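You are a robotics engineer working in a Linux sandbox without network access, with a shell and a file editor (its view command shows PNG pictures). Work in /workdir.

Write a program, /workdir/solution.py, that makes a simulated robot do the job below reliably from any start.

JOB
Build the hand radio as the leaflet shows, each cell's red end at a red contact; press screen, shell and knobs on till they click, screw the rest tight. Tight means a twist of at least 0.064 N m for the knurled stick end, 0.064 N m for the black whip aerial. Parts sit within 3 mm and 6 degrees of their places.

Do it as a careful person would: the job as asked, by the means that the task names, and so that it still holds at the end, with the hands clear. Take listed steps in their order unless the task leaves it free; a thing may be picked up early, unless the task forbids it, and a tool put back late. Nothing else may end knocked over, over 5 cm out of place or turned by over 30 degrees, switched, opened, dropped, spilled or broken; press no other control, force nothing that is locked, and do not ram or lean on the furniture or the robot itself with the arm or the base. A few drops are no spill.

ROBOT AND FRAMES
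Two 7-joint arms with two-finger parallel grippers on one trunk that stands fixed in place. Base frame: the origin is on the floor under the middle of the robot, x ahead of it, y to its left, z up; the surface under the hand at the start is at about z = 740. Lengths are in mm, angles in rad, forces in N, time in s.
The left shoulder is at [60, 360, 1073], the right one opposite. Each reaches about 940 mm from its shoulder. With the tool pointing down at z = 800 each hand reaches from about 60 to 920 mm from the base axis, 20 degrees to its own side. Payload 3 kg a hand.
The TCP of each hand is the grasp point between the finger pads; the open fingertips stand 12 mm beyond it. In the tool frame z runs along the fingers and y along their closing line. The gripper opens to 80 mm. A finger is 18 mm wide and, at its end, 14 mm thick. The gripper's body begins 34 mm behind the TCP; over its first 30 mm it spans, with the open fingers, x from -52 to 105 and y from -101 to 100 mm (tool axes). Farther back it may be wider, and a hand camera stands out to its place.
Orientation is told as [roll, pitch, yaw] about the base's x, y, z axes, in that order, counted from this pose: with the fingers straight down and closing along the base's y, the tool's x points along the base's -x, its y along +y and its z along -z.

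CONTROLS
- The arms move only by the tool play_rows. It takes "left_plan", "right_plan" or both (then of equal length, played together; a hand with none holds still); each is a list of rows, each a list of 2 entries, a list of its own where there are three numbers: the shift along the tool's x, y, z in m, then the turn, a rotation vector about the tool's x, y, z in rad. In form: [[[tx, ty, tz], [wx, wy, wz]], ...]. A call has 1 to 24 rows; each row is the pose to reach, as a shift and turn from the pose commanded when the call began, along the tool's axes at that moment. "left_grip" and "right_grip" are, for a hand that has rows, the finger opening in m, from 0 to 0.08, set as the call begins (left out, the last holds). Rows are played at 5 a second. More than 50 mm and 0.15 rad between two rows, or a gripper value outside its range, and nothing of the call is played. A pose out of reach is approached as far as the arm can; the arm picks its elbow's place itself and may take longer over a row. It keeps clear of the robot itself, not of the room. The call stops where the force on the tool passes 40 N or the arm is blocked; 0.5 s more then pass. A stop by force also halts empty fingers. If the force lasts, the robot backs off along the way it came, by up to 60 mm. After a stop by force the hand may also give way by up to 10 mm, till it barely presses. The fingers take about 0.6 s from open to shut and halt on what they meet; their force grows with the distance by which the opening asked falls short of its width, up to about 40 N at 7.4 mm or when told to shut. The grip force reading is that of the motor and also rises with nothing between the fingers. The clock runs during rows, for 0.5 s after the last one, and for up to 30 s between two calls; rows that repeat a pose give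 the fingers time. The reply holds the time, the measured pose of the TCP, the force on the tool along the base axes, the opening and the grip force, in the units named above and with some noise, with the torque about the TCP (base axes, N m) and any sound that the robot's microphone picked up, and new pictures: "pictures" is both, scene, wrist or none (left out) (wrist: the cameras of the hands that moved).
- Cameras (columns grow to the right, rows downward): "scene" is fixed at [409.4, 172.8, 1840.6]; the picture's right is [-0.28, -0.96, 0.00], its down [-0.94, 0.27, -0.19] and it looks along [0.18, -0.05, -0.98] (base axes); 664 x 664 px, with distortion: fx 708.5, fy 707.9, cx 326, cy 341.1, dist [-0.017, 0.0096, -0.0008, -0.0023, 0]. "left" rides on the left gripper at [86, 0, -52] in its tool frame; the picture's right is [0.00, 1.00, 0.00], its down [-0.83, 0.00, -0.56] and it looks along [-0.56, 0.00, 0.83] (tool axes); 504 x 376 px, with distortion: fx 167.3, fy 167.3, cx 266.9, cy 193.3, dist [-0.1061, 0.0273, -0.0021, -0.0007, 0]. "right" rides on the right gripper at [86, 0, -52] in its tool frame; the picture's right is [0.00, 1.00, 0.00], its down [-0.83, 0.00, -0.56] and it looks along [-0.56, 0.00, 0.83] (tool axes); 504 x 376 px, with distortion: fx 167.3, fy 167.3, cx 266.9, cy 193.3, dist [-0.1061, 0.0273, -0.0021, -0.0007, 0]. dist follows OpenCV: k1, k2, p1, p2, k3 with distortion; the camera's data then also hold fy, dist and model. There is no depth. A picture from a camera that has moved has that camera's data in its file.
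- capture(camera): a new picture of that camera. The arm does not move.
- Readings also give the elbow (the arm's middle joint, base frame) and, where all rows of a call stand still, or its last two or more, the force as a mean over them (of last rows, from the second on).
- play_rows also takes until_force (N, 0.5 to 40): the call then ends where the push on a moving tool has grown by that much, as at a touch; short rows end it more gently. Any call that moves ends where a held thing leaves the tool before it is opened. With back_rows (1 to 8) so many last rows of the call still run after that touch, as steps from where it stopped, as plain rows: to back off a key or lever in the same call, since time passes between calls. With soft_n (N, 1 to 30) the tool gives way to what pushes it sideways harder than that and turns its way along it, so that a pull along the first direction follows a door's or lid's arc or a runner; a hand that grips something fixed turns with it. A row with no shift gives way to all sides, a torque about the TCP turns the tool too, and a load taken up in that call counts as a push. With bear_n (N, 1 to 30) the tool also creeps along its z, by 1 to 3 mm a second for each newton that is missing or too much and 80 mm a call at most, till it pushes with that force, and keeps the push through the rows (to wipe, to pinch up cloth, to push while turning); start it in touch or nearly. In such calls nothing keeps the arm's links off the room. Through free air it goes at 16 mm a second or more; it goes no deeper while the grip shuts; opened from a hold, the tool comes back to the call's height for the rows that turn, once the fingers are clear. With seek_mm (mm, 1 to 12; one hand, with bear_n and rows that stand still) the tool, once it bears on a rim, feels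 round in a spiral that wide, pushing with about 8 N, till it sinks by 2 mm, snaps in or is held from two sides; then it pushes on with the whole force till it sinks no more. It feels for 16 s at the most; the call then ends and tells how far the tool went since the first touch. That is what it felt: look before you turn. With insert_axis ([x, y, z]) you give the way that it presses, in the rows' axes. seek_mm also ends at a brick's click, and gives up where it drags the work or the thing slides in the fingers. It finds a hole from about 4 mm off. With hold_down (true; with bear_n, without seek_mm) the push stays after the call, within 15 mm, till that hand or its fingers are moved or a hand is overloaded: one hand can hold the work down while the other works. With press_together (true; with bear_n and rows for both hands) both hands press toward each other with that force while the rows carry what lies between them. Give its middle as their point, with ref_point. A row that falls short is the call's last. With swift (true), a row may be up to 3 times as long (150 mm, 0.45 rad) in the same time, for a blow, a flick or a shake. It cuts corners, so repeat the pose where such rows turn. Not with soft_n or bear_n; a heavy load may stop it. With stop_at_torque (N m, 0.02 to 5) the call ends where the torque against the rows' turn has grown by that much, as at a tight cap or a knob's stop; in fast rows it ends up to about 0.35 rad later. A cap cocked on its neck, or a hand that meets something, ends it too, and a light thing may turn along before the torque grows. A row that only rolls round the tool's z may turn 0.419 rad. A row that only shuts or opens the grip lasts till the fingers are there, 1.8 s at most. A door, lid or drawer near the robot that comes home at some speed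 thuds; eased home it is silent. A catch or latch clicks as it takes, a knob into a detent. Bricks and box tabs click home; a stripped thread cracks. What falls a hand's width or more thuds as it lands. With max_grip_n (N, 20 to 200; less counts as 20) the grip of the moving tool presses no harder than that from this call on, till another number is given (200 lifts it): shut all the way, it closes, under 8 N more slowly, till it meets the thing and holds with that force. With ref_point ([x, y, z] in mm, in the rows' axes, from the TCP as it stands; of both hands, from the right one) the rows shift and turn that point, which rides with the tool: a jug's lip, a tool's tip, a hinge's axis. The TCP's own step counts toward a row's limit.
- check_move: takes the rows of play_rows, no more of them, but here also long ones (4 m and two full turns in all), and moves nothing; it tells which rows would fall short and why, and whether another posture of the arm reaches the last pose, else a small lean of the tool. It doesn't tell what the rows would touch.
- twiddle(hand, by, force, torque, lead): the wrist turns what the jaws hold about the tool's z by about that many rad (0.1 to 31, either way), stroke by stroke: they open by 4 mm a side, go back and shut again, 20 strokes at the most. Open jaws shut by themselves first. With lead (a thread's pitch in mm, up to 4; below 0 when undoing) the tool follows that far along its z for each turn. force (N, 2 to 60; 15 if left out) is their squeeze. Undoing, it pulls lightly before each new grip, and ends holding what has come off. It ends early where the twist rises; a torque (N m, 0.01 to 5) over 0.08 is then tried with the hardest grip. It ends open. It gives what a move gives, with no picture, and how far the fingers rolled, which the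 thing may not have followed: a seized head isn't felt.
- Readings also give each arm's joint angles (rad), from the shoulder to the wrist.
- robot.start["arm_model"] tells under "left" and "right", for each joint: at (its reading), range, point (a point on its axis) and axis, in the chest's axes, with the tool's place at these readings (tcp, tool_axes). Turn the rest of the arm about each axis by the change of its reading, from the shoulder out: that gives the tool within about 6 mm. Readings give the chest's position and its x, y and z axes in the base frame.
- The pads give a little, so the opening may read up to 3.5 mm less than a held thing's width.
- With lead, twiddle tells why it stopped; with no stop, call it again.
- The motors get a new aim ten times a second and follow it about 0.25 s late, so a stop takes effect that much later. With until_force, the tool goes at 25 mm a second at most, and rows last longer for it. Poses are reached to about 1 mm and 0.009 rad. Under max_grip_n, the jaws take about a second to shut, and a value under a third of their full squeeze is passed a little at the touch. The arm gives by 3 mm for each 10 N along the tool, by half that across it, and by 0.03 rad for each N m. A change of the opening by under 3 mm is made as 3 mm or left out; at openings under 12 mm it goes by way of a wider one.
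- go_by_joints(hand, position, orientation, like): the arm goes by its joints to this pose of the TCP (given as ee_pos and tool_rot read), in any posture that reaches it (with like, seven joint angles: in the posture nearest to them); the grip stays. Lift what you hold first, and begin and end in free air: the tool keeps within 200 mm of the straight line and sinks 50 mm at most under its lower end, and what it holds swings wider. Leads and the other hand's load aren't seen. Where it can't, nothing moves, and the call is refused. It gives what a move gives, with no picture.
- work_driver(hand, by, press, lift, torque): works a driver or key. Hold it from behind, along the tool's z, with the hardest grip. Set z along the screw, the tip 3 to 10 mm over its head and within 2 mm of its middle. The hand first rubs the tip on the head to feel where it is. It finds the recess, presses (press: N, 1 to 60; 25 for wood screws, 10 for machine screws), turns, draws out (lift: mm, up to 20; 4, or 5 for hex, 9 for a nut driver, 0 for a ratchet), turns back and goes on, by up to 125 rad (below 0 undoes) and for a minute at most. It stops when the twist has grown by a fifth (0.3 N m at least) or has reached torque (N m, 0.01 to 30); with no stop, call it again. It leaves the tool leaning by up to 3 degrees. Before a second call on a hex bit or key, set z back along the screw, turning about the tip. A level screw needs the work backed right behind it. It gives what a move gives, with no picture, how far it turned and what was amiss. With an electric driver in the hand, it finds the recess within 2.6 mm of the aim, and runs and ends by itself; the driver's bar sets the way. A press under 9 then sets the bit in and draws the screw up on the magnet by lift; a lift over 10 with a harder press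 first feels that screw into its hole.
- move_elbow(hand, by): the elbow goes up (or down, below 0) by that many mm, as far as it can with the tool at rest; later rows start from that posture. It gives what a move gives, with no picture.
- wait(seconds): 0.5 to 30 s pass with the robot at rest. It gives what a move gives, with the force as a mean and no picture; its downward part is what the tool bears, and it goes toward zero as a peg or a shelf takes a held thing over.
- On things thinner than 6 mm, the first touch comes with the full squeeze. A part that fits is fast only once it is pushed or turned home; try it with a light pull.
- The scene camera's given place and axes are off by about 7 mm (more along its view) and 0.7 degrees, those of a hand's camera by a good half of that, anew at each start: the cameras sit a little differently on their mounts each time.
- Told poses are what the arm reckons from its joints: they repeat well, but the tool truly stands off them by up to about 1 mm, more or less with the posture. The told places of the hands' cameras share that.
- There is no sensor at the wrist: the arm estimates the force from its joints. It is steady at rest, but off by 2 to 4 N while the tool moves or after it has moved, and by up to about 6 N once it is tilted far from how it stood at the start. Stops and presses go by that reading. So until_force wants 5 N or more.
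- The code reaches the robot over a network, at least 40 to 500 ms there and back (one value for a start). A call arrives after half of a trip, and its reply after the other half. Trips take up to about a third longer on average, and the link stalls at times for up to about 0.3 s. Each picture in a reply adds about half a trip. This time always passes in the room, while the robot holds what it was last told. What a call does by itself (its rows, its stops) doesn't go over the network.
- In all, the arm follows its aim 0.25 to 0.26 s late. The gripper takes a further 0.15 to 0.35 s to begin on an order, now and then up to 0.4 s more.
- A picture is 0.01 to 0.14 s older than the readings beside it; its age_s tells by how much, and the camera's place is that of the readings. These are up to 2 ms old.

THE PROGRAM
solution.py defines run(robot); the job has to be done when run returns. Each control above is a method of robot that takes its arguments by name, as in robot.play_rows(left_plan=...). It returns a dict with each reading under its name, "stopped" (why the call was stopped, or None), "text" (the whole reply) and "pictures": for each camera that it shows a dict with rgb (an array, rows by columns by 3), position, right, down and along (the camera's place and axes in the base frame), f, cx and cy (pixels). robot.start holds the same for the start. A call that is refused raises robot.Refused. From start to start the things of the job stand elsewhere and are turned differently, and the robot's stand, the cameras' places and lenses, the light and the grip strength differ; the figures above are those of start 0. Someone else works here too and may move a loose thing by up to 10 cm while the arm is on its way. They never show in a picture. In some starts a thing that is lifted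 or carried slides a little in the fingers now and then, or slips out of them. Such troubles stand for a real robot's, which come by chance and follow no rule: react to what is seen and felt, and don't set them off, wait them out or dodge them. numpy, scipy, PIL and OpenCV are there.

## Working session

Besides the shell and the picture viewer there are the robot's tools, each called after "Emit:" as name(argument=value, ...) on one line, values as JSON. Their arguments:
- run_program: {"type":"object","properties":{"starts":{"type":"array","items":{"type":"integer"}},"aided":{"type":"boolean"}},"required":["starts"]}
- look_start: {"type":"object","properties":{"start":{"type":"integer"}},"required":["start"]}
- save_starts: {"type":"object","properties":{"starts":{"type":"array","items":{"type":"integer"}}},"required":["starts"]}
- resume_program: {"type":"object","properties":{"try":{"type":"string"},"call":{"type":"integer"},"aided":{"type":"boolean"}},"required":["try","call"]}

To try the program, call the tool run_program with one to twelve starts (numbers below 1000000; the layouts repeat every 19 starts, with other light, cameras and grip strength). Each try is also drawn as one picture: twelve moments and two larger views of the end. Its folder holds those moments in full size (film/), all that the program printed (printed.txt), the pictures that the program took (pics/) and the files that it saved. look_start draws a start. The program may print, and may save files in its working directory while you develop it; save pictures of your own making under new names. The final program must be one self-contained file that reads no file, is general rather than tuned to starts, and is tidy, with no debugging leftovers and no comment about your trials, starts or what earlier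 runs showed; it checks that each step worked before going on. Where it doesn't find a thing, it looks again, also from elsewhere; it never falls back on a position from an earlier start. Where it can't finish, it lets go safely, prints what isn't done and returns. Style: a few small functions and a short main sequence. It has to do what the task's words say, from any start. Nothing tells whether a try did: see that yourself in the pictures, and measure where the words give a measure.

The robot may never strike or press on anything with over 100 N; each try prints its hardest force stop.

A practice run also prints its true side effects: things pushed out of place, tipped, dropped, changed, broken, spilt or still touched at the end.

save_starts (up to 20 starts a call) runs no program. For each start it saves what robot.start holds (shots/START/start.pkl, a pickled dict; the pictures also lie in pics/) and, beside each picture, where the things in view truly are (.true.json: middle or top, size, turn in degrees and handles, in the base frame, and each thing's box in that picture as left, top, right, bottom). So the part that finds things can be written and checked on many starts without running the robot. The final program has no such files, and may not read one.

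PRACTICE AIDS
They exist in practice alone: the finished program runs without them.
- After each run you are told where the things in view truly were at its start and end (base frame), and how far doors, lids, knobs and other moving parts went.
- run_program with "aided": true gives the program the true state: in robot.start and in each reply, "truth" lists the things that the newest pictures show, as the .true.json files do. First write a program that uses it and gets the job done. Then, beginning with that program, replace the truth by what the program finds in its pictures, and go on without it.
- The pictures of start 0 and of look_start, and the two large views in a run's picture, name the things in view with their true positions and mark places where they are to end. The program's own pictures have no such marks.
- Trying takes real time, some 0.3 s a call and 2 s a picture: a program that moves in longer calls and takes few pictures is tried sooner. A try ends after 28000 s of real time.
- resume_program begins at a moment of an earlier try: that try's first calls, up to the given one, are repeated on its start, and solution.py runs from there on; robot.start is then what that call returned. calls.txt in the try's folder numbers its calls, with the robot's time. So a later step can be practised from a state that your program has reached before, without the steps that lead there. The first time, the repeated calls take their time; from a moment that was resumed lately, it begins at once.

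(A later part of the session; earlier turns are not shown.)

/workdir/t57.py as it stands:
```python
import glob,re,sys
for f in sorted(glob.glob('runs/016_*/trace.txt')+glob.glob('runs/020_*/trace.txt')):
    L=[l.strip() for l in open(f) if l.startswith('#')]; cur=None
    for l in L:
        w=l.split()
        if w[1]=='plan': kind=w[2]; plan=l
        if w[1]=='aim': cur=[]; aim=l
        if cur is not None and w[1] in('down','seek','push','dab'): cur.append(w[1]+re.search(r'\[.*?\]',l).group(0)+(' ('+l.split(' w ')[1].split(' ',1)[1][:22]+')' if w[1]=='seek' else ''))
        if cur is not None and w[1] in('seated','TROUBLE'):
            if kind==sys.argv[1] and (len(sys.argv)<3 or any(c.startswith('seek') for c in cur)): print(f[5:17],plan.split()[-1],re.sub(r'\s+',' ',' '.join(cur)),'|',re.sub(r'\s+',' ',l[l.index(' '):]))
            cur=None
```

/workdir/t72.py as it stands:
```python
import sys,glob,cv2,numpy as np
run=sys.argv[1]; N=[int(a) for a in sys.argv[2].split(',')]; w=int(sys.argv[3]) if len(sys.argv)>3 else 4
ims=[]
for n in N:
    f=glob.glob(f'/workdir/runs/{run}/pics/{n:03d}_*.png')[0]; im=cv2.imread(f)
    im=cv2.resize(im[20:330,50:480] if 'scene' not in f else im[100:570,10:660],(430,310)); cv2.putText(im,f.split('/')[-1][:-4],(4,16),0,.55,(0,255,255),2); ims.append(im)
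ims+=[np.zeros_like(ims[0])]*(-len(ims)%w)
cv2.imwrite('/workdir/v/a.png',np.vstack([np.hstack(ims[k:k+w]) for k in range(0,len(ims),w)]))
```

```bash
cd /workdir && cat > t77.py <<'EOF'
import sys
L=[l.split() for l in open(f'/workdir/runs/{sys.argv[1]}/calls.txt')]; t=0; out=''
for w in L:
    n,tt,name=int(w[0]),float(w[1]),w[3]
    out+={'p':'','g':'J','c':'\nC%d:'%n,'t':'T','w':'W'}[name[0]]+('%.1f '%(tt-t) if name[0]!='c' else ' '); t=tt
print('\n'.join(out.split('\n')[int(sys.argv[2]):int(sys.argv[3])]))
EOF
python t77.py 027_start230 0 30
```

```text
3.6 J1.4 4.3 0.9 3.8 0.8 2.3 0.8 3.7 0.8 2.9 0.8 2.4 0.8 2.2 0.8 2.0 0.8 2.0 0.8 2.4 0.8 2.2 0.8 6.6 J1.3 4.8 0.9 3.7 0.8 2.2 0.9 3.9 0.8 2.8 0.8 2.4 0.9 2.1 0.8 2.0 0.9 1.7 0.9 2.3 0.9 1.9 0.9 13.2 J1.6 5.1 0.9 3.1 0.8 8.1 J1.3 4.3 0.9 4.5 0.9 6.3 J2.4 4.7 0.8 4.8 0.8 4.3 0.9 4.1 0.8 3.7 0.8 3.9 0.9 7.1 0.8 4.6 0.8 5.4 0.8 3.5 0.8 6.7 2.9 J3.0 3.5 0.8 4.6 0.8 4.4 J5.6 5.0 1.0 3.8 0.8 1.9 0.8 3.7 0.9 8.8 J1.7 5.0 0.9 3.7 0.8 1.8 0.9 3.7 0.9 8.5 J1.7 
C112: 
C113: 4.8 0.9 2.1 0.8 5.3 1.2 2.6 1.2 1.1 3.1 0.8 1.2 0.8 5.4 1.9 2.3 J0.9 1.0 0.9 4.9 J1.5 
C135: 4.5 0.9 3.0 0.8 4.0 1.2 2.6 1.2 1.2 4.1 0.8 1.2 0.8 5.2 1.3 1.6 J0.8 1.0 0.9 1.6 0.9 3.4 0.9 5.3 J1.1 
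C161: 6.2 0.9 0.8 2.3 0.8 2.4 1.3 2.5 1.3 1.1 4.1 0.8 1.2 0.8 3.2 1.8 2.4 J0.8 1.1 0.8 5.1 J1.3 
C184: 5.2 0.8 1.8 0.9 6.6 J1.1 5.2 1.3 2.5 1.0 1.3 1.1 2.0 0.8 1.2 0.8 2.6 2.6 J0.9 1.8 1.7 J0.8 1.0 0.9 4.7 J0.9 
C211: 4.9 0.8 3.1 0.8 3.8 1.2 2.6 1.7 1.2 2.3 0.9 1.1 0.8 3.1 1.8 2.0 J0.8 1.1 0.8 5.1 J0.9 
C233: 5.7 0.9 3.0 0.8 6.9 1.2 2.6 1.7 1.1 6.0 1.4 0.8 1.2 1.4 1.3 J0.8 1.1 1.7 0.9 1.8 0.9 5.6 1.3 2.5 1.3 1.1 4.7 0.8 1.2 1.4 1.2 J0.9 1.0 1.6 0.8 2.5 0.8 6.3 J1.0 4.3 1.3 2.5 1.8 1.1 2.4 0.9 1.1 0.9 3.0 1.8 2.4 J0.9 1.2 0.8 4.7 J0.8 
C290: 4.5 0.8 4.4 0.8 5.1 J5.3 5.0 1.3 2.5 1.3 1.3 3.0 0.9 1.1 0.8 3.3 1.8 1.7 J0.8 1.1 0.8 5.1 J1.0 
C314: 5.1 0.9 3.0 0.9 3.0 1.3 2.5 1.2 1.2 3.3 0.8 1.2 0.8 3.3 1.8 2.0 J0.8 1.2 0.9 4.6 J1.2 
C336: 4.9 0.8 3.1 0.8 5.0 1.3 2.5 1.0 1.8 1.1 2.6 0.9 1.1 0.9 3.2 1.9 1.7 J0.8 1.2 0.8 5.0 J1.1 
C359: 5.1 0.8 3.0 0.8 5.0 1.2 2.5 1.8 1.1 4.1 0.8 1.1 0.9 3.2 1.8 1.7 J0.8 1.1 0.8 5.3 J1.1 
C381: 5.1 0.9 1.8 0.8 2.6 0.8 4.1 0.8 4.5 1.2 2.5 1.3 1.1 2.9 0.9 0.9 0.9 3.6 6.8 J0.9 1.8 2.5 J0.9 1.0 0.9 4.7 J1.1 
C409: 4.1 0.9 4.3 0.8 5.1 J5.1 5.0 1.0 2.5 1.3 1.1 2.9 0.9 1.2 1.0 3.3 1.8 2.5 J0.9 1.0 0.9 5.1 J1.0 
C433: 3.5 0.9 3.2 0.9 4.1 1.3 2.5 1.7 1.2 3.2 0.8 1.1 0.8 3.2 1.8 2.4 J0.9 1.0 0.9 4.5 J1.1 
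C455: 4.3 0.9 4.6 0.9 2.1 0.8 2.8 0.8 12.2 J6.2 4.7 1.3 2.5 1.2 1.2 5.8 1.2 0.8 1.2 1.4 1.3 J0.8 1.1 1.5 0.8 1.9 0.8 6.3 3.6 0.9 6.3 J1.6 5.6 1.0 1.0 2.6 1.4 1.2 6.5 3.0 0.8 1.2 1.4 1.2 J0.9 1.0 2.3 0.9 6.6 5.0 0.9 7.3 2.8 1.3 2.5 1.3 1.1 2.2 0.8 1.3 0.8 2.6 1.3 J0.8 T61.2 T59.7 T34.5 J0.8 1.3 J0.9 1.2 0.8 5.0 J1.2 
C530: 3.7 0.8 3.3 0.8 3.1 0.8 2.3 0.8 6.0 J5.1 5.7 0.9 1.0 2.5 1.1 1.2 1.1 5.9 1.0 0.8 1.2 1.8 1.2 J0.9 1.0 3.3 0.8 1.9 0.8 6.5 J2.5 4.3 1.1 2.5 1.4 1.1 2.5 0.8 1.1 0.8 2.8 1.3 J0.8 T62.4 T61.3 T35.8 J0.9 1.3 J0.9 1.0 0.9 4.5 J1.0 
C584: 4.6 0.9 5.6 0.9 2.8 1.3 2.5 1.3 1.2 2.3 0.9 1.2 0.9 2.8 1.2 J0.9 T62.5 T34.6 J0.8 1.4 J0.8 1.1 0.8 J1.1 J0.8 4.6 J1.2 
```

```bash
cd /workdir && echo 224; python t77.py 027_start224 2 6; echo 233; python t77.py 027_start233 2 8; echo 234;  python t77.py 027_start234 14 19; for s in 224 233; do ls runs/027_start$s/pics/*.png | sed 's/.*\///; s/.png//' | sort -n | awk -F_ '$1>135 && $1<330' | tr '\n' ' '; echo; done
```

```text
224
C115: 3.5 0.8 4.4 0.8 4.8 1.2 2.5 1.2 1.1 3.2 0.8 0.9 0.8 4.4 17.2 J0.8 17.2 J0.8 J0.8 2.4 2.9 1.0 3.1 1.0 J0.8 1.0 J0.8 4.3 J0.8 
C145: 4.6 0.9 3.5 0.8 2.6 0.8 3.9 0.8 6.2 1.2 2.4 1.6 1.1 1.9 0.8 4.8 0.8 3.3 0.8 2.2 0.8 3.7 1.2 2.4 1.3 1.0 2.5 0.8 0.9 0.8 4.5 7.6 J0.8 1.8 2.1 J0.9 1.0 0.8 4.2 J1.2 
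C186: 3.9 0.7 2.3 0.8 3.6 1.2 2.5 1.2 1.1 6.1 1.0 0.9 0.8 0.9 5.4 1.9 2.3 J0.8 1.0 0.8 4.4 J0.9 
C209: 4.1 0.8 3.5 0.8 6.3 2.2 1.2 2.5 1.2 1.2 3.4 0.8 1.1 0.8 3.2 1.8 1.9 J0.8 1.0 0.8 4.8 J0.8 
233
C155: 4.5 1.2 3.5 1.2 6.6 1.6 3.1 1.6 1.7 3.0 1.2 1.6 1.2 3.3 1.3 1.1 1.2 4.4 1.3 1.3 1.1 2.8 1.3 1.3 1.1 4.2 1.4 1.1 1.3 3.0 1.3 1.2 1.2 J1.2 2.8 3.3 1.3 3.3 1.4 J1.2 1.5 J1.3 4.9 J1.5 
C200: 5.3 1.1 4.5 1.2 3.4 1.2 4.4 1.2 6.2 J1.7 4.8 1.2 4.9 1.2 5.3 1.6 3.1 1.8 1.8 4.0 1.2 1.7 1.2 6.1 2.2 2.8 J1.3 1.4 1.2 4.9 J1.7 
C232: 5.2 1.2 4.4 1.3 2.9 1.4 3.1 1.5 2.0 2.6 J1.2 2.8 J1.3 5.0 J1.8 
C248: 4.7 1.3 5.0 1.2 3.8 1.3 3.6 1.3 4.4 1.2 3.9 1.3 4.5 1.2 4.5 1.3 3.5 1.2 4.4 1.3 3.3 1.3 3.0 1.3 6.8 4.3 1.3 28.3 1.3 3.7 1.1 7.5 1.5 J2.6 5.0 1.7 3.1 1.6 1.6 1.9 1.2 1.8 2.2 1.7 J1.1 1.5 2.8 1.2 2.7 1.2 4.2 1.2 3.1 2.0 1.6 2.1 1.2 1.6 1.8 1.4 J1.2 1.5 2.4 1.4 4.5 1.3 3.7 1.7 3.1 1.9 1.7 3.0 1.2 1.6 1.2 3.5 1.1 1.2 1.2 5.2 2.2 2.0 J1.2 1.5 1.4 5.5 J1.4 
C336: 5.0 1.2 4.4 1.2 4.1 1.1 4.0 1.1 7.1 1.7 3.0 1.6 1.7 4.3 1.2 1.7 1.2 2.9 5.5 J1.2 2.1 2.0 J1.2 1.5 1.3 5.8 J1.7 
C364: 5.4 1.2 3.6 1.2 5.2 1.6 3.1 1.5 1.9 3.1 1.2 1.7 1.2 3.1 3.0 J1.2 2.2 1.9 J1.3 1.4 1.1 5.4 J1.3 
234
C457: 3.6 0.8 2.2 0.8 6.6 2.1 1.2 2.5 1.8 1.2 3.0 0.8 1.1 0.9 3.2 1.8 2.5 J0.8 1.0 0.9 5.7 1.2 J1.3 
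C481: 3.6 0.9 2.4 0.8 3.0 0.9 5.0 J2.0 5.6 1.2 1.2 2.5 1.0 1.3 1.1 4.0 0.9 1.1 1.3 1.1 J0.8 1.0 2.9 0.8 1.8 0.8 5.0 1.1 2.5 1.5 1.1 2.6 0.9 1.1 0.9 2.6 1.2 J0.9 T59.1 T60.3 T42.0 J0.8 1.4 J0.8 1.0 0.9 5.5 J0.9 
C530: 3.6 0.9 3.0 0.8 5.1 0.9 5.3 0.8 J25.8 J0.8 2.4 3.1 J1.9 
C544: 4.7 0.9 4.6 0.8 3.7 0.9 2.1 0.9 4.3 0.9 9.1 1.6 1.3 2.5 1.1 1.2 5.7 0.9 1.1 1.4 1.0 J0.9 1.0 1.8 0.8 2.8 0.9 6.3 5.0 0.8 7.8 3.4 1.2 2.5 1.3 1.1 5.6 0.8 1.1 1.5 1.3 J0.8 1.0 3.0 0.9 1.8 0.8 3.7 1.2 2.6 1.2 1.1 3.1 0.8 1.2 0.8 3.0 1.2 J0.9 T61.9 T60.8 T33.9 J0.9 0.8 J0.8 1.1 0.8 4.3 J1.4 
C614: 5.4 0.8 3.5 0.8 3.6 1.2 2.5 1.3 1.1 2.1 0.8 J1.0 J0.9 3.1 1.0 2.9 1.0 J0.8 1.1 4.3 J1.5 
137_right 139_right 143_scene 144_scene 146_left 148_left 150_left 153_left 156_left 178_scene 180_left 182_left 184_left 186_left 194_left 196_left 198_left 201_left 203_left 205_left 208_left 219_left 222_scene 224_left 226_left 228_left 230_left 235_left 243_left 246_scene 248_left 250_left 253_left 255_left 259_left 267_left 270_scene 272_left 274_left 277_left 279_left 283_left 293_left 296_scene 298_left 300_left 302_left 304_left 307_left 316_left 319_scene 321_left 324_left 326_left 329_left 
140_right 142_right 144_right 146_right 151_left 153_left 155_left 157_left 160_left 162_left 164_left 169_right 171_right 173_right 175_right 177_right 179_right 182_right 186_left 188_left 192_scene 193_scene 195_left 197_left 199_left 201_left 205_left 241_scene 243_left 245_left 247_left 249_left 254_right 256_right 258_right 260_right 264_right 272_right 275_scene 277_left 279_left 281_left 283_left 292_scene 294_right 296_right 298_right 300_right 302_right 304_right 307_right 309_right 311_right 313_right 315_right 317_right 321_right 323_right 325_right 
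```

```bash
cd /workdir && python t72.py 027_start224 146,148,150,153,156,196,198,205,208,219 5 && cp v/a.png v/b.png && python t72.py 027_start233 195,197,199,201,205,254,256,258,260,264 5 && python -c "
import cv2,numpy as np
cv2.imwrite('v/a.png',cv2.resize(np.vstack([cv2.imread('v/b.png'),cv2.imread('v/a.png')]),None,fx=.85,fy=.85))"
```

```text
(no output)
```

View /workdir/v/a.png

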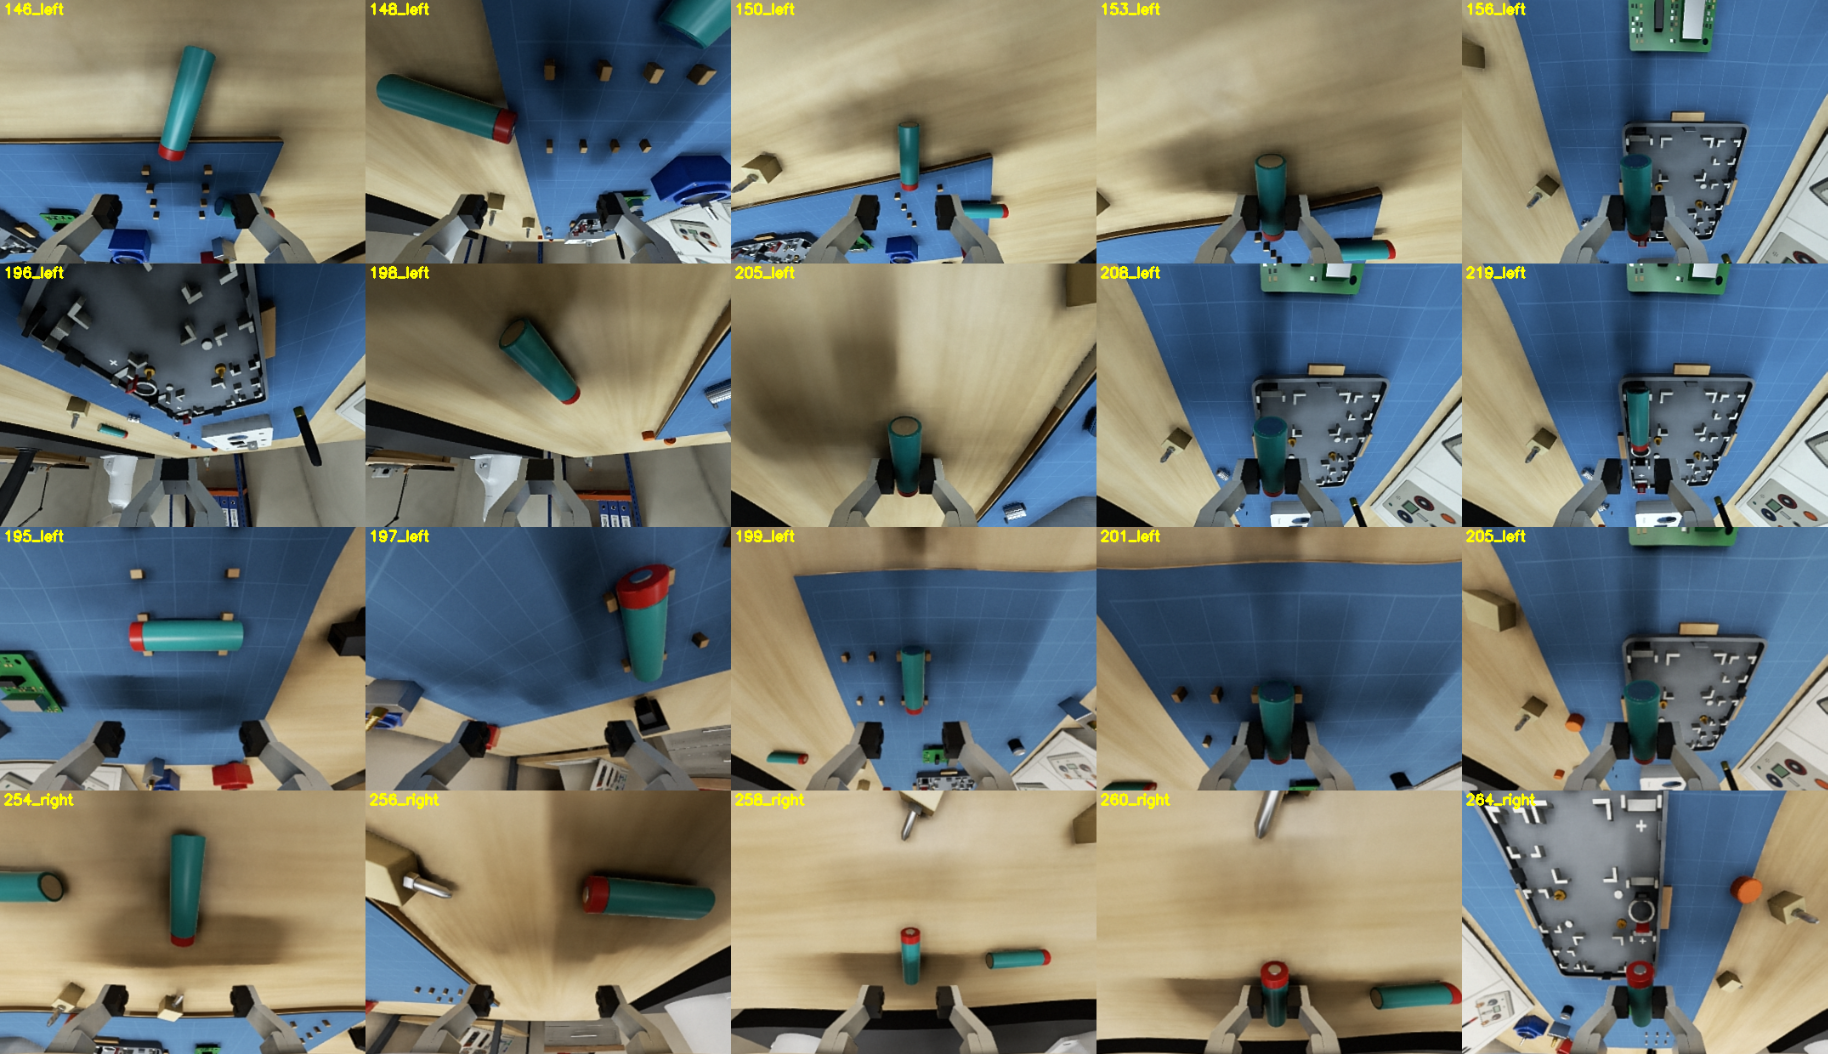

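```bash
cd /workdir && python t57.py cell s | cut -c1-300; python t57.py cell | grep -o "down\[[^]]*\]" | awk '{print $NF}' | tr -d ']' | sort -n | tr '\n' ' '; echo; for r in runs/021_start* runs/026_start* runs/027_start*; do python - "$r" <<'EOF'
import sys
L=[l.split() for l in open(sys.argv[1]+'/calls.txt')]; T=[0]+[float(w[1]) for w in L]; D=[b-a for a,b in zip(T,T[1:])]; N=[w[3][0] for w in L]
C=[i for i,n in enumerate(N) if n=='c']
out=[]
for a,b in list(zip(C,C[1:]))[1:3]:
    j=[i for i in range(a,b) if N[i]=='g']
    # the calls before the last but one posture call
    k=j[-2] if len(j)>1 else b
    out.append(' '.join(('J' if N[i]=='g' else '')+'%.1f'%D[i] for i in range(max(a,k-7),k)))
print(sys.argv[1][-3:],' | '.join(out))
EOF
done
```

```text
016_start154 1.57 down[ 0.12 0.08 12.58] seek[ 0.72 -2.02 4.38] (it sank and bears agai) seek[-0.38 -2.72 4.48] (it sank and bears agai) |  TROUBLE the cell did not go in
020_start160 1.57 down[ 0.3 -0.05 11.75] seek[-1. -0.65 0.55] (None ['the right tool ) push[-0.8 -0.55 0.45] |  seated cell [-0.52 -0.31 -0.62] 1.61 0.558
020_start167 1.57 down[ 0.55 -0.01 10.98] seek[-1.05 -0.01 -0.92] (it sank and bears agai) push[-0.85 -0.01 -1.22] |  seated cell [-0.52 0.53 -0.93] 1.35 0.579
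020_start167 1.57 down[ 0.81 0.55 12.29] seek[-1.49 0.15 0.49] (it sank and bears agai) push[-0.59 0.15 0.39] |  seated cell [-0.49 0. -0.03] 1.1 0.541
020_start169 1.57 down[ 0.56 0.22 11.78] seek[-0.64 1.22 0.28] (it sank and bears agai) push[-0.34 0.42 0.18] |  seated cell [-0.55 0.25 -0.12] 1 0.537
020_start186 1.57 down[ 0.39 -0.17 2.83] seek[-0.91 -0.77 -0.77] (None ['the left tool w) push[-0.81 -0.77 -0.77] |  seated cell [-0.18 -0.86 0.79] 2.21 0.554
-0.75 -0.41 -0.24 -0.21 -0.19 -0.11 -0.08 -0.03 -0.03 -0.03   0.02 0.04 0.06 0.09 0.17 0.19 0.21 0.28 0.28 0.28 0.35 0.39 0.41 0.42 0.43 0.52 0.53 0.57 0.59 0.61 0.61 0.62 0.68 0.69 0.93 0.93 0.94 1.01 1.13 1.14 2.1 2.83 10.98 11.75 11.78 12.29 12.58 
200 2.6 0.9 0.9 0.9 3.1 1.8 1.7 | 1.3 2.5 1.2 1.1 1.9 J0.8 2.4
201 2.5 0.8 1.0 0.8 3.2 1.8 1.8 | 1.6 0.9 1.0 0.8 3.1 1.8 2.3
202 2.4 0.8 1.0 0.8 3.0 1.8 1.6 | 4.0 0.8 1.0 0.8 3.0 1.7 2.0
203 2.5 0.8 0.8 0.8 3.2 1.8 2.0 | 4.3 0.8 0.8 0.8 3.2 1.8 2.0
204 0.9 0.8 2.0 4.8 J0.7 1.8 1.5 | 1.0 0.7 2.1 11.8 J0.8 1.7 2.3
205 2.4 2.4 1.0 2.9 1.0 J0.8 0.9 | 0.8 1.8 0.7 3.5 0.8 J2.6 2.4
206 3.7 0.8 1.1 0.8 3.0 1.8 2.0 | 5.4 0.8 1.0 0.8 3.0 1.8 2.0
207 3.8 1.0 1.4 1.0 3.4 2.0 1.8 | 3.5 1.0 1.2 1.1 3.0 2.0 2.1
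208 3.1 0.8 1.2 0.8 3.1 1.9 2.2 | 4.4 0.9 0.9 0.8 3.0 1.9 1.7
209 2.6 0.9 1.2 0.9 3.4 1.9 1.7 | 5.6 0.9 1.0 0.9 3.4 1.9 2.4
210 3.8 1.1 1.4 1.1 3.5 2.1 2.0 | 3.2 1.1 1.2 1.1 3.3 2.0 2.3
211 2.9 1.1 1.2 1.1 3.2 2.0 2.6 | 1.3 1.0 3.0 12.8 J1.0 2.1 2.2
212 2.7 1.1 1.4 1.1 5.2 2.0 2.6 | 3.6 1.1 1.4 1.2 5.7 2.0 2.4
213 4.2 1.1 1.4 1.0 5.2 2.1 1.6 | 3.3 1.1 1.0 1.0 5.4 2.0 2.3
214 1.2 2.5 1.4 1.0 1.6 J0.8 2.4 | 2.0 0.8 1.1 0.8 5.2 1.8 2.3
215 3.5 1.0 1.2 1.0 5.8 1.9 2.5 | 3.5 0.9 1.1 1.0 5.1 1.9 2.5
216 2.4 0.8 1.0 0.7 5.6 1.7 2.0 | 3.6 0.7 0.9 0.7 5.2 1.7 1.6
217 2.9 0.8 1.0 0.8 4.9 1.8 2.0 | 3.3 0.8 1.0 0.8 5.0 1.8 1.6
218 2.8 1.1 1.3 1.1 5.6 2.1 1.9 | 1.2 1.1 1.4 1.1 5.6 2.0 1.9
219 2.6 0.8 0.8 0.8 5.0 1.7 2.0 | 2.9 0.8 1.0 0.8 5.3 1.8 2.3
220 2.5 0.9 1.1 0.9 5.5 1.8 2.1 | 1.9 0.9 0.9 0.9 5.6 1.9 2.1
221 2.7 0.8 1.1 0.8 4.9 1.8 2.1 | 4.0 0.8 0.9 0.8 5.8 1.8 1.6
222 2.9 1.1 1.5 1.2 5.6 2.0 2.3 | 4.8 1.2 1.4 1.1 5.6 2.0 2.0
223 2.4 1.3 2.5 1.5 1.3 J0.9 2.5 | 2.5 0.9 1.0 0.8 5.4 1.9 1.7
224 2.4 2.9 1.0 3.1 1.0 J0.8 1.0 | 0.9 0.8 4.5 7.6 J0.8 1.8 2.1
225 3.9 1.0 1.2 1.0 5.2 2.0 2.3 | 1.5 1.0 1.4 0.9 5.4 2.0 1.8
226 3.7 0.9 1.1 0.9 5.5 1.8 2.1 | 3.1 0.8 0.9 0.8 5.4 1.8 2.2
227 3.4 1.1 1.2 1.1 5.6 2.0 2.6 | 4.7 1.1 1.3 1.1 5.4 2.1 2.3
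228 2.7 0.9 0.8 0.9 5.2 1.8 2.0 | 5.4 0.8 1.1 0.9 5.4 1.8 2.2
229 3.8 0.9 1.4 1.0 5.6 2.0 2.0 | 3.1 1.0 1.3 1.0 5.6 2.0 1.7
230 3.1 0.8 1.2 0.8 5.4 1.9 2.3 | 4.1 0.8 1.2 0.8 5.2 1.3 1.6
231 2.5 0.9 1.2 0.9 5.8 1.9 2.2 | 3.8 0.8 1.0 0.9 5.5 1.8 2.4
232 4.1 0.8 1.2 0.8 5.0 1.9 1.7 | 3.3 0.8 1.0 0.8 5.3 1.8 1.7
233 2.8 3.3 1.3 3.3 1.4 J1.2 1.5 | 4.0 1.2 1.7 1.2 6.1 2.2 2.8
234 3.3 0.9 0.9 0.8 5.2 1.9 2.3 | 3.4 0.8 1.0 0.8 5.5 1.8 2.1
235 2.6 0.9 1.2 0.8 5.6 1.8 2.0 | 3.8 0.8 1.2 0.9 5.3 2.0 1.7
```

```bash
cd /workdir; ls; wc -l src/*.py; cat ed.py build.py
```

```text
__pycache__
build.py
cal0.py
cal1.py
chk.py
ck.py
devlib.py
devrun.py
dims.py
ds.py
dv.py
e1.py
ed.py
fake.py
final.py
final_v1.py
m2.py
m3.py
meas.py
off.py
pics
pv.py
quick.py
resume.txt
rp.py
rq.py
runs
shots
sol_drop.py
sol_full.py
sol_sq.py
solution.py
src
start0
t1.py
t10.py
t11.py
t12.py
t13.py
t14.py
t15.py
t16.py
t17.py
t18.py
t19.py
t2.py
t20.py
t21.py
t22.py
t23.py
t24.py
t25.py
t26.py
t27.py
t28.py
t29.py
t3.py
t30.py
t31.py
t32.py
t33.py
t34.py
t35.py
t36.py
t37.py
t4.py
t40.py
t41.py
t42.py
t43.py
t44.py
t45.py
t46.py
t47.py
t48.py
t49.py
t5.py
t50.py
t51.py
t52.py
t53.py
t54.py
t55.py
t56.py
t57.py
t58.py
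t59.py
t6.py
t60.py
t61.py
t62.py
t7.py
t70.py
t71.py
t72.py
t73.py
t74.py
t75.py
t76.py
t77.py
t8.py
t9.py
tr.sh
v
   184 src/a_geom.py
   179 src/b_kit.py
   478 src/c_see.py
   254 src/d_arm.py
   232 src/e_plan.py
   247 src/f_find.py
   391 src/g_job.py
    58 src/kin0.py
  2023 total
def sub(f,a,b,n=1):
    f='/workdir/src/'+f; s=open(f).read(); assert s.count(a)>=1,(f,a); open(f,'w').write(s.replace(a,b,n))
def between(f,a,b,new):
    f='/workdir/src/'+f; s=open(f).read(); i=s.index(a); j=s.index(b,i) if b else len(s); open(f,'w').write(s[:i]+new+s[j:])
import re,sys
out=''
for f in 'a_geom b_kit c_see d_arm e_plan f_find g_job'.split():
    out+=''.join(l for l in open(f'/workdir/src/{f}.py') if not l.rstrip().endswith('# DEV'))+'\n'
out=re.sub(r'\n{4,}','\n\n\n',out).rstrip('\n')+'\n'
compile(out,'final','exec')
open(sys.argv[1],'w').write(out)
print(len(out.split('\n')),'lines; longest',max(map(len,out.split('\n'))))
```

```bash
cd /workdir; cat src/g_job.py
```

```text
from f_find import *  # DEV


# ---------------------------------------------------------------- taking and putting down

def checkpoint(state, tag):  # DEV
    pass  # DEV


def state(arm, home, tag):  # DEV
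    reply = arm.last  # DEV
    note(tag, (arm.tool - home)[:3, 3], arm.force, "w", arm.opening, str(reply["stopped"])[:90].split("hand): ")[-1][:45], [w for w in reply["text"].split("\n") if not w.startswith(("left", "right", "ch", "cl", "stopped"))])  # DEV


def settle(arm, goal):
    """Goes the last bit to a pose, and makes up for what the arm stops short."""
    arm.line(goal)
    arm.line(goal @ inv(arm.tool) @ arm.aim)


def sag(arm, view):
    """How much farther out of the fingers than thought a view shows the held part, and the share of edges met."""
    view, give = View(view.picture, arm.mount, np.eye(4), arm.opening), np.array([.01, .4, 3, 1e-3, 1e-3, 1e-3])
    fits = [fit(arm.held.kind.shape, pose(Z * z) @ arm.hold, [view], give, (2, 1.5, 1.2)) for z in (0, 3, -3, 6)]
    T, share = max(fits, key=lambda f: f[1] - .015 * abs(f[0][2, 3] - arm.hold[2, 3]))
    return T[2, 3] - arm.hold[2, 3], share


def check_hold(arm, view):
    """Makes sure that the held part still sits in the fingers as it was gripped."""
    (before, fitted), (now, share) = arm.first_seen, sag(arm, view)
    note("hold", arm.opening - arm.width, "sag", now - before, "share", share, "of", fitted)  # DEV
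    if abs(arm.opening - arm.width) > 1.5 or share < .5 * fitted or now - max(before, -.4) > 1.6:
        raise Trouble(f"the {arm.held.kind.name} has slid in the fingers")


def grasp(plan):
    """Grips a part as planned."""
    part, arm, bench = plan.part, plan.arm, plan.arm.bench
    cloud, goal = bench.cloud(part), part.T @ inv(plan.hold)
    note("plan", part.kind.name, arm.side, plan.cost, inv(plan.hold)[:3, 3], lean(goal), lean(plan.goal @ inv(plan.hold)), lean(plan.goal))  # DEV
    stroke = next((s for s in (22, 16, 11, 8) if hand_clearance(bench, goal, cloud, plan.width, s)[0] > 1.5), 6)
    arm.travel(pose(Z * HOVER) @ goal)
    view = arm.look(grip=plan.width + stroke)
    shift, share = drift(view, [(part.kind.shape, part.T)], bench.neighbours(part.middle, part))
    note("pick", part.kind.name, arm.side, "stroke", stroke, "drift", shift, share)  # DEV
    if share < .22:
        raise Trouble(f"the {part.kind.name} is not under the hand")
    part.T, goal = pose(shift) @ part.T, pose(shift) @ goal
    arm.line(goal, until_force=8)
    if not arm.is_at(goal, 2):
        arm.line(goal @ inv(arm.tool) @ arm.aim, step=2, until_force=6)
    note("at grip", (inv(goal) @ arm.tool)[:3, 3], rotvec(inv(goal) @ arm.tool) * 1000)  # DEV
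    if arm.tool[2, 3] > goal[2, 3] + 2.5:
        raise Trouble(f"the fingers met something beside the {part.kind.name}")
    hold = pose((inv(arm.tool) @ part.T - plan.hold)[:3, 3] * [1, 0, 1]) @ plan.hold
    view = arm.look(grip=0, max_grip_n=45)
    if not -3.5 < arm.opening - plan.width < 1.5:
        if arm.opening < 3:
            bench.lose(part)
        arm.play([arm.aim], grip=plan.width + stroke)
        raise Trouble(f"the fingers did not shut on the {part.kind.name} as they should")
    arm.held, arm.hold, arm.width = part, hold, arm.opening
    arm.first_seen = sag(arm, view)
    note("gripped", arm.opening, "of", plan.width, *arm.first_seen)  # DEV


def lift(arm, **options):
    return arm.line(pose(Z * HOVER) @ arm.aim, **options)


def carry(arm, goal):
    """Lifts the gripped part and brings it over a goal; gives the view from there."""
    if lift(arm)["stopped"]:
        raise Trouble(f"the {arm.held.kind.name} did not come free")
    arm.travel(pose(Z * HOVER) @ goal @ inv(arm.hold))
    view = arm.look()
    check_hold(arm, view)
    return view


def let_go(arm, stroke):
    """Opens the fingers a little and lifts the hand clear."""
    arm.held = None
    arm.play([arm.aim], grip=arm.width + stroke)
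    arm.relax()
    lift(arm)


def set_down(arm, goal, slack=0.):
    """Lowers the held part onto the mat or the table and lets go; it may hang lower than thought by the slack."""
    part, home = arm.held, goal @ inv(arm.hold)
    arm.line(pose(Z * (5 + slack)) @ home)
    arm.line(pose(-Z * (1 + slack)) @ home, step=2, until_force=5)
    state(arm, home, "set")  # DEV
    let_go(arm, 10)
    part.T = on_ground(part.kind, part.T, part.middle, arm.bench)


def put_aside(arm):
    """Sets the held part down on a free spot, tilted as it is."""
    part, bench = arm.held, arm.bench
    for spot, spin in itertools.product(free_spots(bench, part), sorted(SPINS - np.pi, key=abs)):
        goal = pose(spot, Z * spin) @ pose(-part.middle) @ part.T
        goal = pose(-Z * bench.hover(part.kind.shape, goal)) @ goal
        tool, cloud = goal @ inv(arm.hold), bench.cloud(part)
        clear = hand_clearance(bench, pose(Z * 2) @ tool, cloud, arm.width, 10) > 0
        if clear and reach_costs(arm, [tool], cloud)[0] < 1:
            arm.travel(pose(Z * HOVER) @ tool)
            return set_down(arm, goal, slack=12)
    raise Trouble(f"there is no place for the {part.kind.name}")


def free_hands(arms):
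    """Lifts the hands clear and puts down what they hold."""
    for arm in arms:
        arm.relax()
        if arm.tool[2, 3] < arm.bench.tray[2, 3] + 130 and lift(arm, until_force=15)["stopped"] and arm.held:
            let_go(arm, 5)
        if arm.held:
            put_aside(arm)


def plan_relief(part, arms):
    """A plan to set a part down in a better way or, where it is hemmed in, to move a loose neighbour away."""
    near = [other for other in arms[0].bench.loose() if norm(other.middle - part.middle) < 150]
    for mover in sorted(near, key=lambda other: norm(other.middle - part.middle)):
        if mover is not part:
            locate(mover, arms)
        plan = plan_rest(mover, arms)
        if plan:
            return plan
    raise Trouble(f"there is no way to take the {part.kind.name}")


def set_right(part, goal, arms):
    """Measures a part and sets things right till it can be taken to its goal; gives the plan for that."""
    for _ in range(6):
        locate(part, arms)
        plan = plan_seat(part, goal, arms)
        if plan:
            return plan
        plan = plan_relief(part, arms)
        grasp(plan)
        carry(plan.arm, plan.goal)
        set_down(plan.arm, plan.goal)
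    raise Trouble(f"the {part.kind.name} could not be set right")


# ---------------------------------------------------------------- building

TIGHT = .09  # N m
TRIES, PATIENCE = 8, 4500  # for each seat, and s in all


class Seat:
    """A part's place in the radio, how far above it the way in begins, and the push that takes the part home."""

    def __init__(self, kind, at, depth, push, turn=(0, 0, 0)):
        self.kind, self.T, self.depth, self.push = kind, pose(at, turn), depth, push
        self.part, self.clicked = None, False


def radio_seats():
    """The seats in the order of the leaflet."""
    return [*(Seat(CELL, (-44, y + 32.3, 16.5), 14, 15, X * np.pi / 2) for y in (48.5, -48.5)),
            Seat(SENDER, (45, 0, 4.7), 8, 8), Seat(SPEAKER, (-43, 0, 4.7), 6.5, 8), Seat(BOARD, (1.5, 0, 9), 8, 8),
            Seat(SCREEN, (-8.6, 0, 10.6), 10, 25), *(Seat(POT, (42, y, 4.7), 7.5, 8) for y in (58, -58)),
            Seat(RED_GIMBAL, (0, 50, 5), 8.5, 8), Seat(BLUE_GIMBAL, (0, -50, 5), 8.5, 8),
            Seat(SHELL, (0, 0, 11.9), 25, 30), *(Seat(KNOB, (42, y, 36.6), 11, 25) for y in (58, -58)),
            *(Seat(STICK, (0, y, 44.3), 9, 8) for y in (50, -50)), Seat(AERIAL, (45, 0, 37.5), 9, 8)]


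def radio_drift(view, bench, part, T):
    """By how much a view shows the radio shifted from where it is known to be, with a part at T in the way."""
    seated = [(shape, at) for shape, at in bench.seated() if at is not part.T]
    if any(shape is SHELL.shape for shape, _ in seated):
        return drift(view, seated, [(part.kind.shape, T)])[0]
    return drift(view, [(MARKS, bench.tray)], seated + [(part.kind.shape, T)])[0]


def lower(arm, home, step):
    """Lowers the hand till the held part bears on something; gives how far above its home that is."""
    arm.line(pose(Z * (home[2, 3] - 3 - arm.aim[2, 3])) @ arm.aim, step=step, until_force=6)
    state(arm, home, "down")  # DEV
    return arm.tool[2, 3] - home[2, 3]


def thread_cell(arm, home):
    """Lowers a cell between its contacts, trying again along its length where an end meets one."""
    along = arm.bench.tray[:3, 1]
    for shift in (1.1, -1.1, 2.2, -2.2, 0):
        if lower(arm, home, 1) < 6:
            return
        arm.line(pose(20 * Z) @ home)
        settle(arm, pose(18 * Z + shift * along) @ home)
    raise Trouble("the cell did not pass its contacts")


def insert(arm, seat, home):
    """Lowers the held part into its seat, feeling for the seat if it meets a rim."""
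    sunk = home[2, 3] + (5.3 if seat.kind in SCREWED else 2.8)
    if seat.kind is CELL:
        thread_cell(arm, home)
    else:
        lower(arm, home, 2)
    for width in (3, 5):
        if arm.tool[2, 3] > sunk:
            touch = arm.tool[2, 3]
            arm.play([arm.aim], bear_n=seat.push, seek_mm=width)
            state(arm, home, "seek")  # DEV
            arm.relax()
            if seat.kind in SCREWED and arm.tool[2, 3] < touch - 3:
                return
    if arm.tool[2, 3] > sunk:
        raise Trouble(f"the {seat.kind.name} did not go in")


def press(arm, seat, home):
    """Pushes the held part home; gives whether it is fast. A missing click is sought by setting it on a bit aside."""
    arm.play([arm.aim] * 6, bear_n=seat.push)
    state(arm, home, "push")  # DEV
    for x, y in sorted(itertools.product((-1, 1, 0), repeat=2), key=norm):
        seat.clicked |= arm.clicked
        if seat.clicked or seat.kind not in CLICKED:
            return True
        arm.relax()
        arm.follow([pose(4.5 * Z) @ home, pose(4.5 * Z + 1.8 * unit(x * X + y * Y)) @ home])
        arm.play([arm.aim] * 15, bear_n=30)
        state(arm, home, "dab")  # DEV
    seat.clicked |= arm.clicked
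    return seat.clicked


def screw(arm):
    """Turns the part that the hand has set on a thread; gives whether it got tight."""
    arm.play([arm.aim] * 3, bear_n=5)
    arm.held = None
    arm.relax()
    for _ in range(4):
        reply = arm.read(arm.robot.twiddle(hand=arm.side, by=20, lead=.7, torque=TIGHT))
        state(arm, arm.aim, "twiddle")  # DEV
        if reply["stopped"]:
            break
    arm.relax()
    return "torque asked" in str(reply["stopped"])


def confirm(part, goal, view, arms):
    """Makes sure from a view, or else from a closer look, that a part sits at its goal."""
    bench, shape = arms[0].bench, part.kind.shape
    shown = pose(radio_drift(view, bench, part, goal)) @ goal
    others = bench.neighbours(goal[:3, 3], part)
    T, share = fit(shape, shown, [view], np.array([1, 1, 2, .03, .03, .03]), others=others)
    note("seated", part.kind.name, apply(T, shape.middle) - apply(shown, shape.middle), part.kind.apart(T, shown), share)  # DEV
    part.T, part.seated = goal, False
    if share < .42 or part.kind.apart(T, shown) > 2.5:
        locate(part, arms, margin=1.5)
        if part.kind.apart(part.T, goal) > 3.5:
            raise Trouble(f"the {part.kind.name} is not in its place")
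    part.T, part.seated = goal, True


def fit_part(seat, arms):
    """Brings the nearest part of its kind to a seat and makes it fast."""
    bench = arms[0].bench
    goal = bench.tray @ seat.T
    part = min((part for part in bench.loose() if part.kind is seat.kind), key=lambda p: norm(p.middle - goal[:3, 3]))
    plan = set_right(part, goal, arms)
    arm = plan.arm
    arm.clicked = False
    grasp(plan)
    if part.kind.apart(part.T, goal) < 5.5:
        home = pose(Z * (goal[2, 3] - part.T[2, 3])) @ arm.tool
    else:
        seat.clicked, view = False, carry(arm, plan.goal)
        home = pose(radio_drift(view, bench, part, part.T)) @ plan.goal @ inv(arm.hold)
        note("aim", (home - plan.goal @ inv(arm.hold))[:3, 3])  # DEV
        checkpoint((arms, SEATS), "hover" + seat.kind.name)  # DEV
        settle(arm, pose(Z * max(seat.depth + 3, 20)) @ home)
    insert(arm, seat, home)
    fast = screw(arm) if seat.kind in SCREWED else press(arm, seat, home)
    let_go(arm, 6)
    confirm(part, goal, arm.look(), arms)
    if not fast:
        part.seated = False
        raise Trouble(f"the {seat.kind.name} is not fast yet")
    seat.part = part


def radio_shift(views, bench):
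    """The move by which some views show the radio off its place; none if they leave doubt."""
    shape, T = next((thing for thing in bench.seated() if thing[0] is SHELL.shape), (MARKS, bench.tray))
    others = [(part.kind.shape, part.T) for part in bench.parts if part.kind.shape is not shape]
    grid = np.vstack([disc(18, 12) + Z * z for z in (1, 3, 5)])
    guesses = [best_shift(shape, T @ turned(Z * spin), views, grid)[1] for spin in np.arange(-3, 4) * .04]
    found, share = max((fit(shape, guess, views, others=others) for guess in [T, *guesses]), key=lambda f: f[1])
    note("radio", (found - T)[:3, 3], rotvec(found @ inv(T)) * 1000, share)  # DEV
    return found @ inv(T) if share > .55 else np.eye(4)


def nudge(arms, point, way):
    """Pushes a level way from a point with the tips of the shut fingers, if they have room there."""
    bench, cloud = arms[0].bench, arms[0].bench.cloud()
    tip = pose(point, Z * np.arctan2(-way[1], -way[0]))
    tools = [tip @ turned(Y * tilt) @ pose(half * X + 12 * Z, Z * spin) @ DOWN
             for tilt in (0, .15) for half, spin in zip((9, 14, 9, 14), SPINS[::3])]
    options = [(cost, arm, tool) for arm in arms for cost, tool in zip(reach_costs(arm, tools, cloud), tools)
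               if cost < np.inf and hand_clearance(bench, tool, cloud, 0) > 0]
    note("nudge", point, way, [(o[0], o[1].side) for o in options])  # DEV
    for _, arm, tool in sorted(options, key=lambda option: option[0])[:1]:
        arm.travel(pose(Z * HOVER) @ tool)
        arm.play([arm.aim], grip=0)
        if not arm.line(tool, until_force=6)["stopped"]:
            arm.line(pose(way) @ tool, step=2, until_force=10)
            state(arm, pose(way) @ tool, "nudged")  # DEV
        arm.follow([tool, pose(Z * HOVER) @ tool])


def square_radio(arms):
    """Pushes the radio back between its chocks if it has ridden up on one."""
    bench = arms[0].bench
    middle, walls = apply(bench.tray, 9 * Z), np.array([60 * X, -60 * X, 88 * Y, -88 * Y]) @ bench.tray[:3, :3].T
    for _ in range(3):
        moves = apply(radio_shift(inspect(arms, middle, 70, 2), bench), middle + walls) - middle - walls
        if moves[:, 2].max() < 3.5:
            return
        out, wall = max(zip(np.sum(moves * unit(walls), 1), walls), key=lambda pair: pair[0])
        nudge(arms, middle + wall + unit(wall) * (out + 4), -unit(wall) * (out + 5))


def review(seats, arms):
    """Makes sure that the parts in the open radio, as far as nothing lies on them, are still in their seats."""
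    bench = arms[0].bench
    for side in (1, -1):
        mine = [seat for seat in seats if seat.part and (seat.T[1, 3] >= 0) == (side > 0)
                and not bench.covered(seat.part)]
        view = mine and look_at(nearest_arm(arms, bench.tray[:3, 3]), apply(bench.tray, (0, 32 * side, 20)), 60,
                                near=125, along=-Z)
        for seat in mine:
            part, seat.part = seat.part, None
            confirm(part, part.T, view, arms)
            seat.part = part


def build(seats, arms):
    """Fills the seats in their order; after trouble it takes stock and tries again."""
    troubles, shaken = [], False
    while seat := next((seat for seat in seats if not seat.part), None):
        try:
            if shaken:
                free_hands(arms)
            if not arms[0].bench.scene:
                get_bearings(arms)
                checkpoint((arms, seats), "bearings")  # DEV
            keep_track(arms)
            if shaken:
                square_radio(arms)
            if seat.kind is SHELL or shaken and seat.kind not in (KNOB, *SCREWED):
                review(seats, arms)
            shaken = False
            fit_part(seat, arms)
            checkpoint((arms, seats), "done" + seat.kind.name)  # DEV
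        except (Trouble, ValueError, arms[0].robot.Refused) as trouble:
            note("TROUBLE", trouble, "" if isinstance(trouble, Trouble) else __import__("traceback").format_exc())  # DEV
            troubles, shaken = troubles + [seat], True
            if troubles.count(seat) == TRIES or max(arm.clock for arm in arms) > PATIENCE:
                raise
            print(f"Trying again: {trouble}.")


def withdraw(arms):
    """Puts down what the hands still hold and takes them clear of the bench."""
    with contextlib.suppress(Trouble, ValueError):
        free_hands(arms)
    for arm in arms:
        with contextlib.suppress(Trouble):
            arm.park()


def run(robot):
    seats, arms = radio_seats(), []
    globals()["SEATS"] = seats  # DEV
    try:
        arms = set_up(robot)
        build(seats, arms)
    except (Trouble, ValueError, robot.Refused) as trouble:
        print(f"Stopped: {trouble}.")
    withdraw(arms)
    undone = [seat.kind.name for seat in seats if not seat.part]
    print("Not fitted: " + ", ".join(undone) + "." if undone else "The radio is built.")
```

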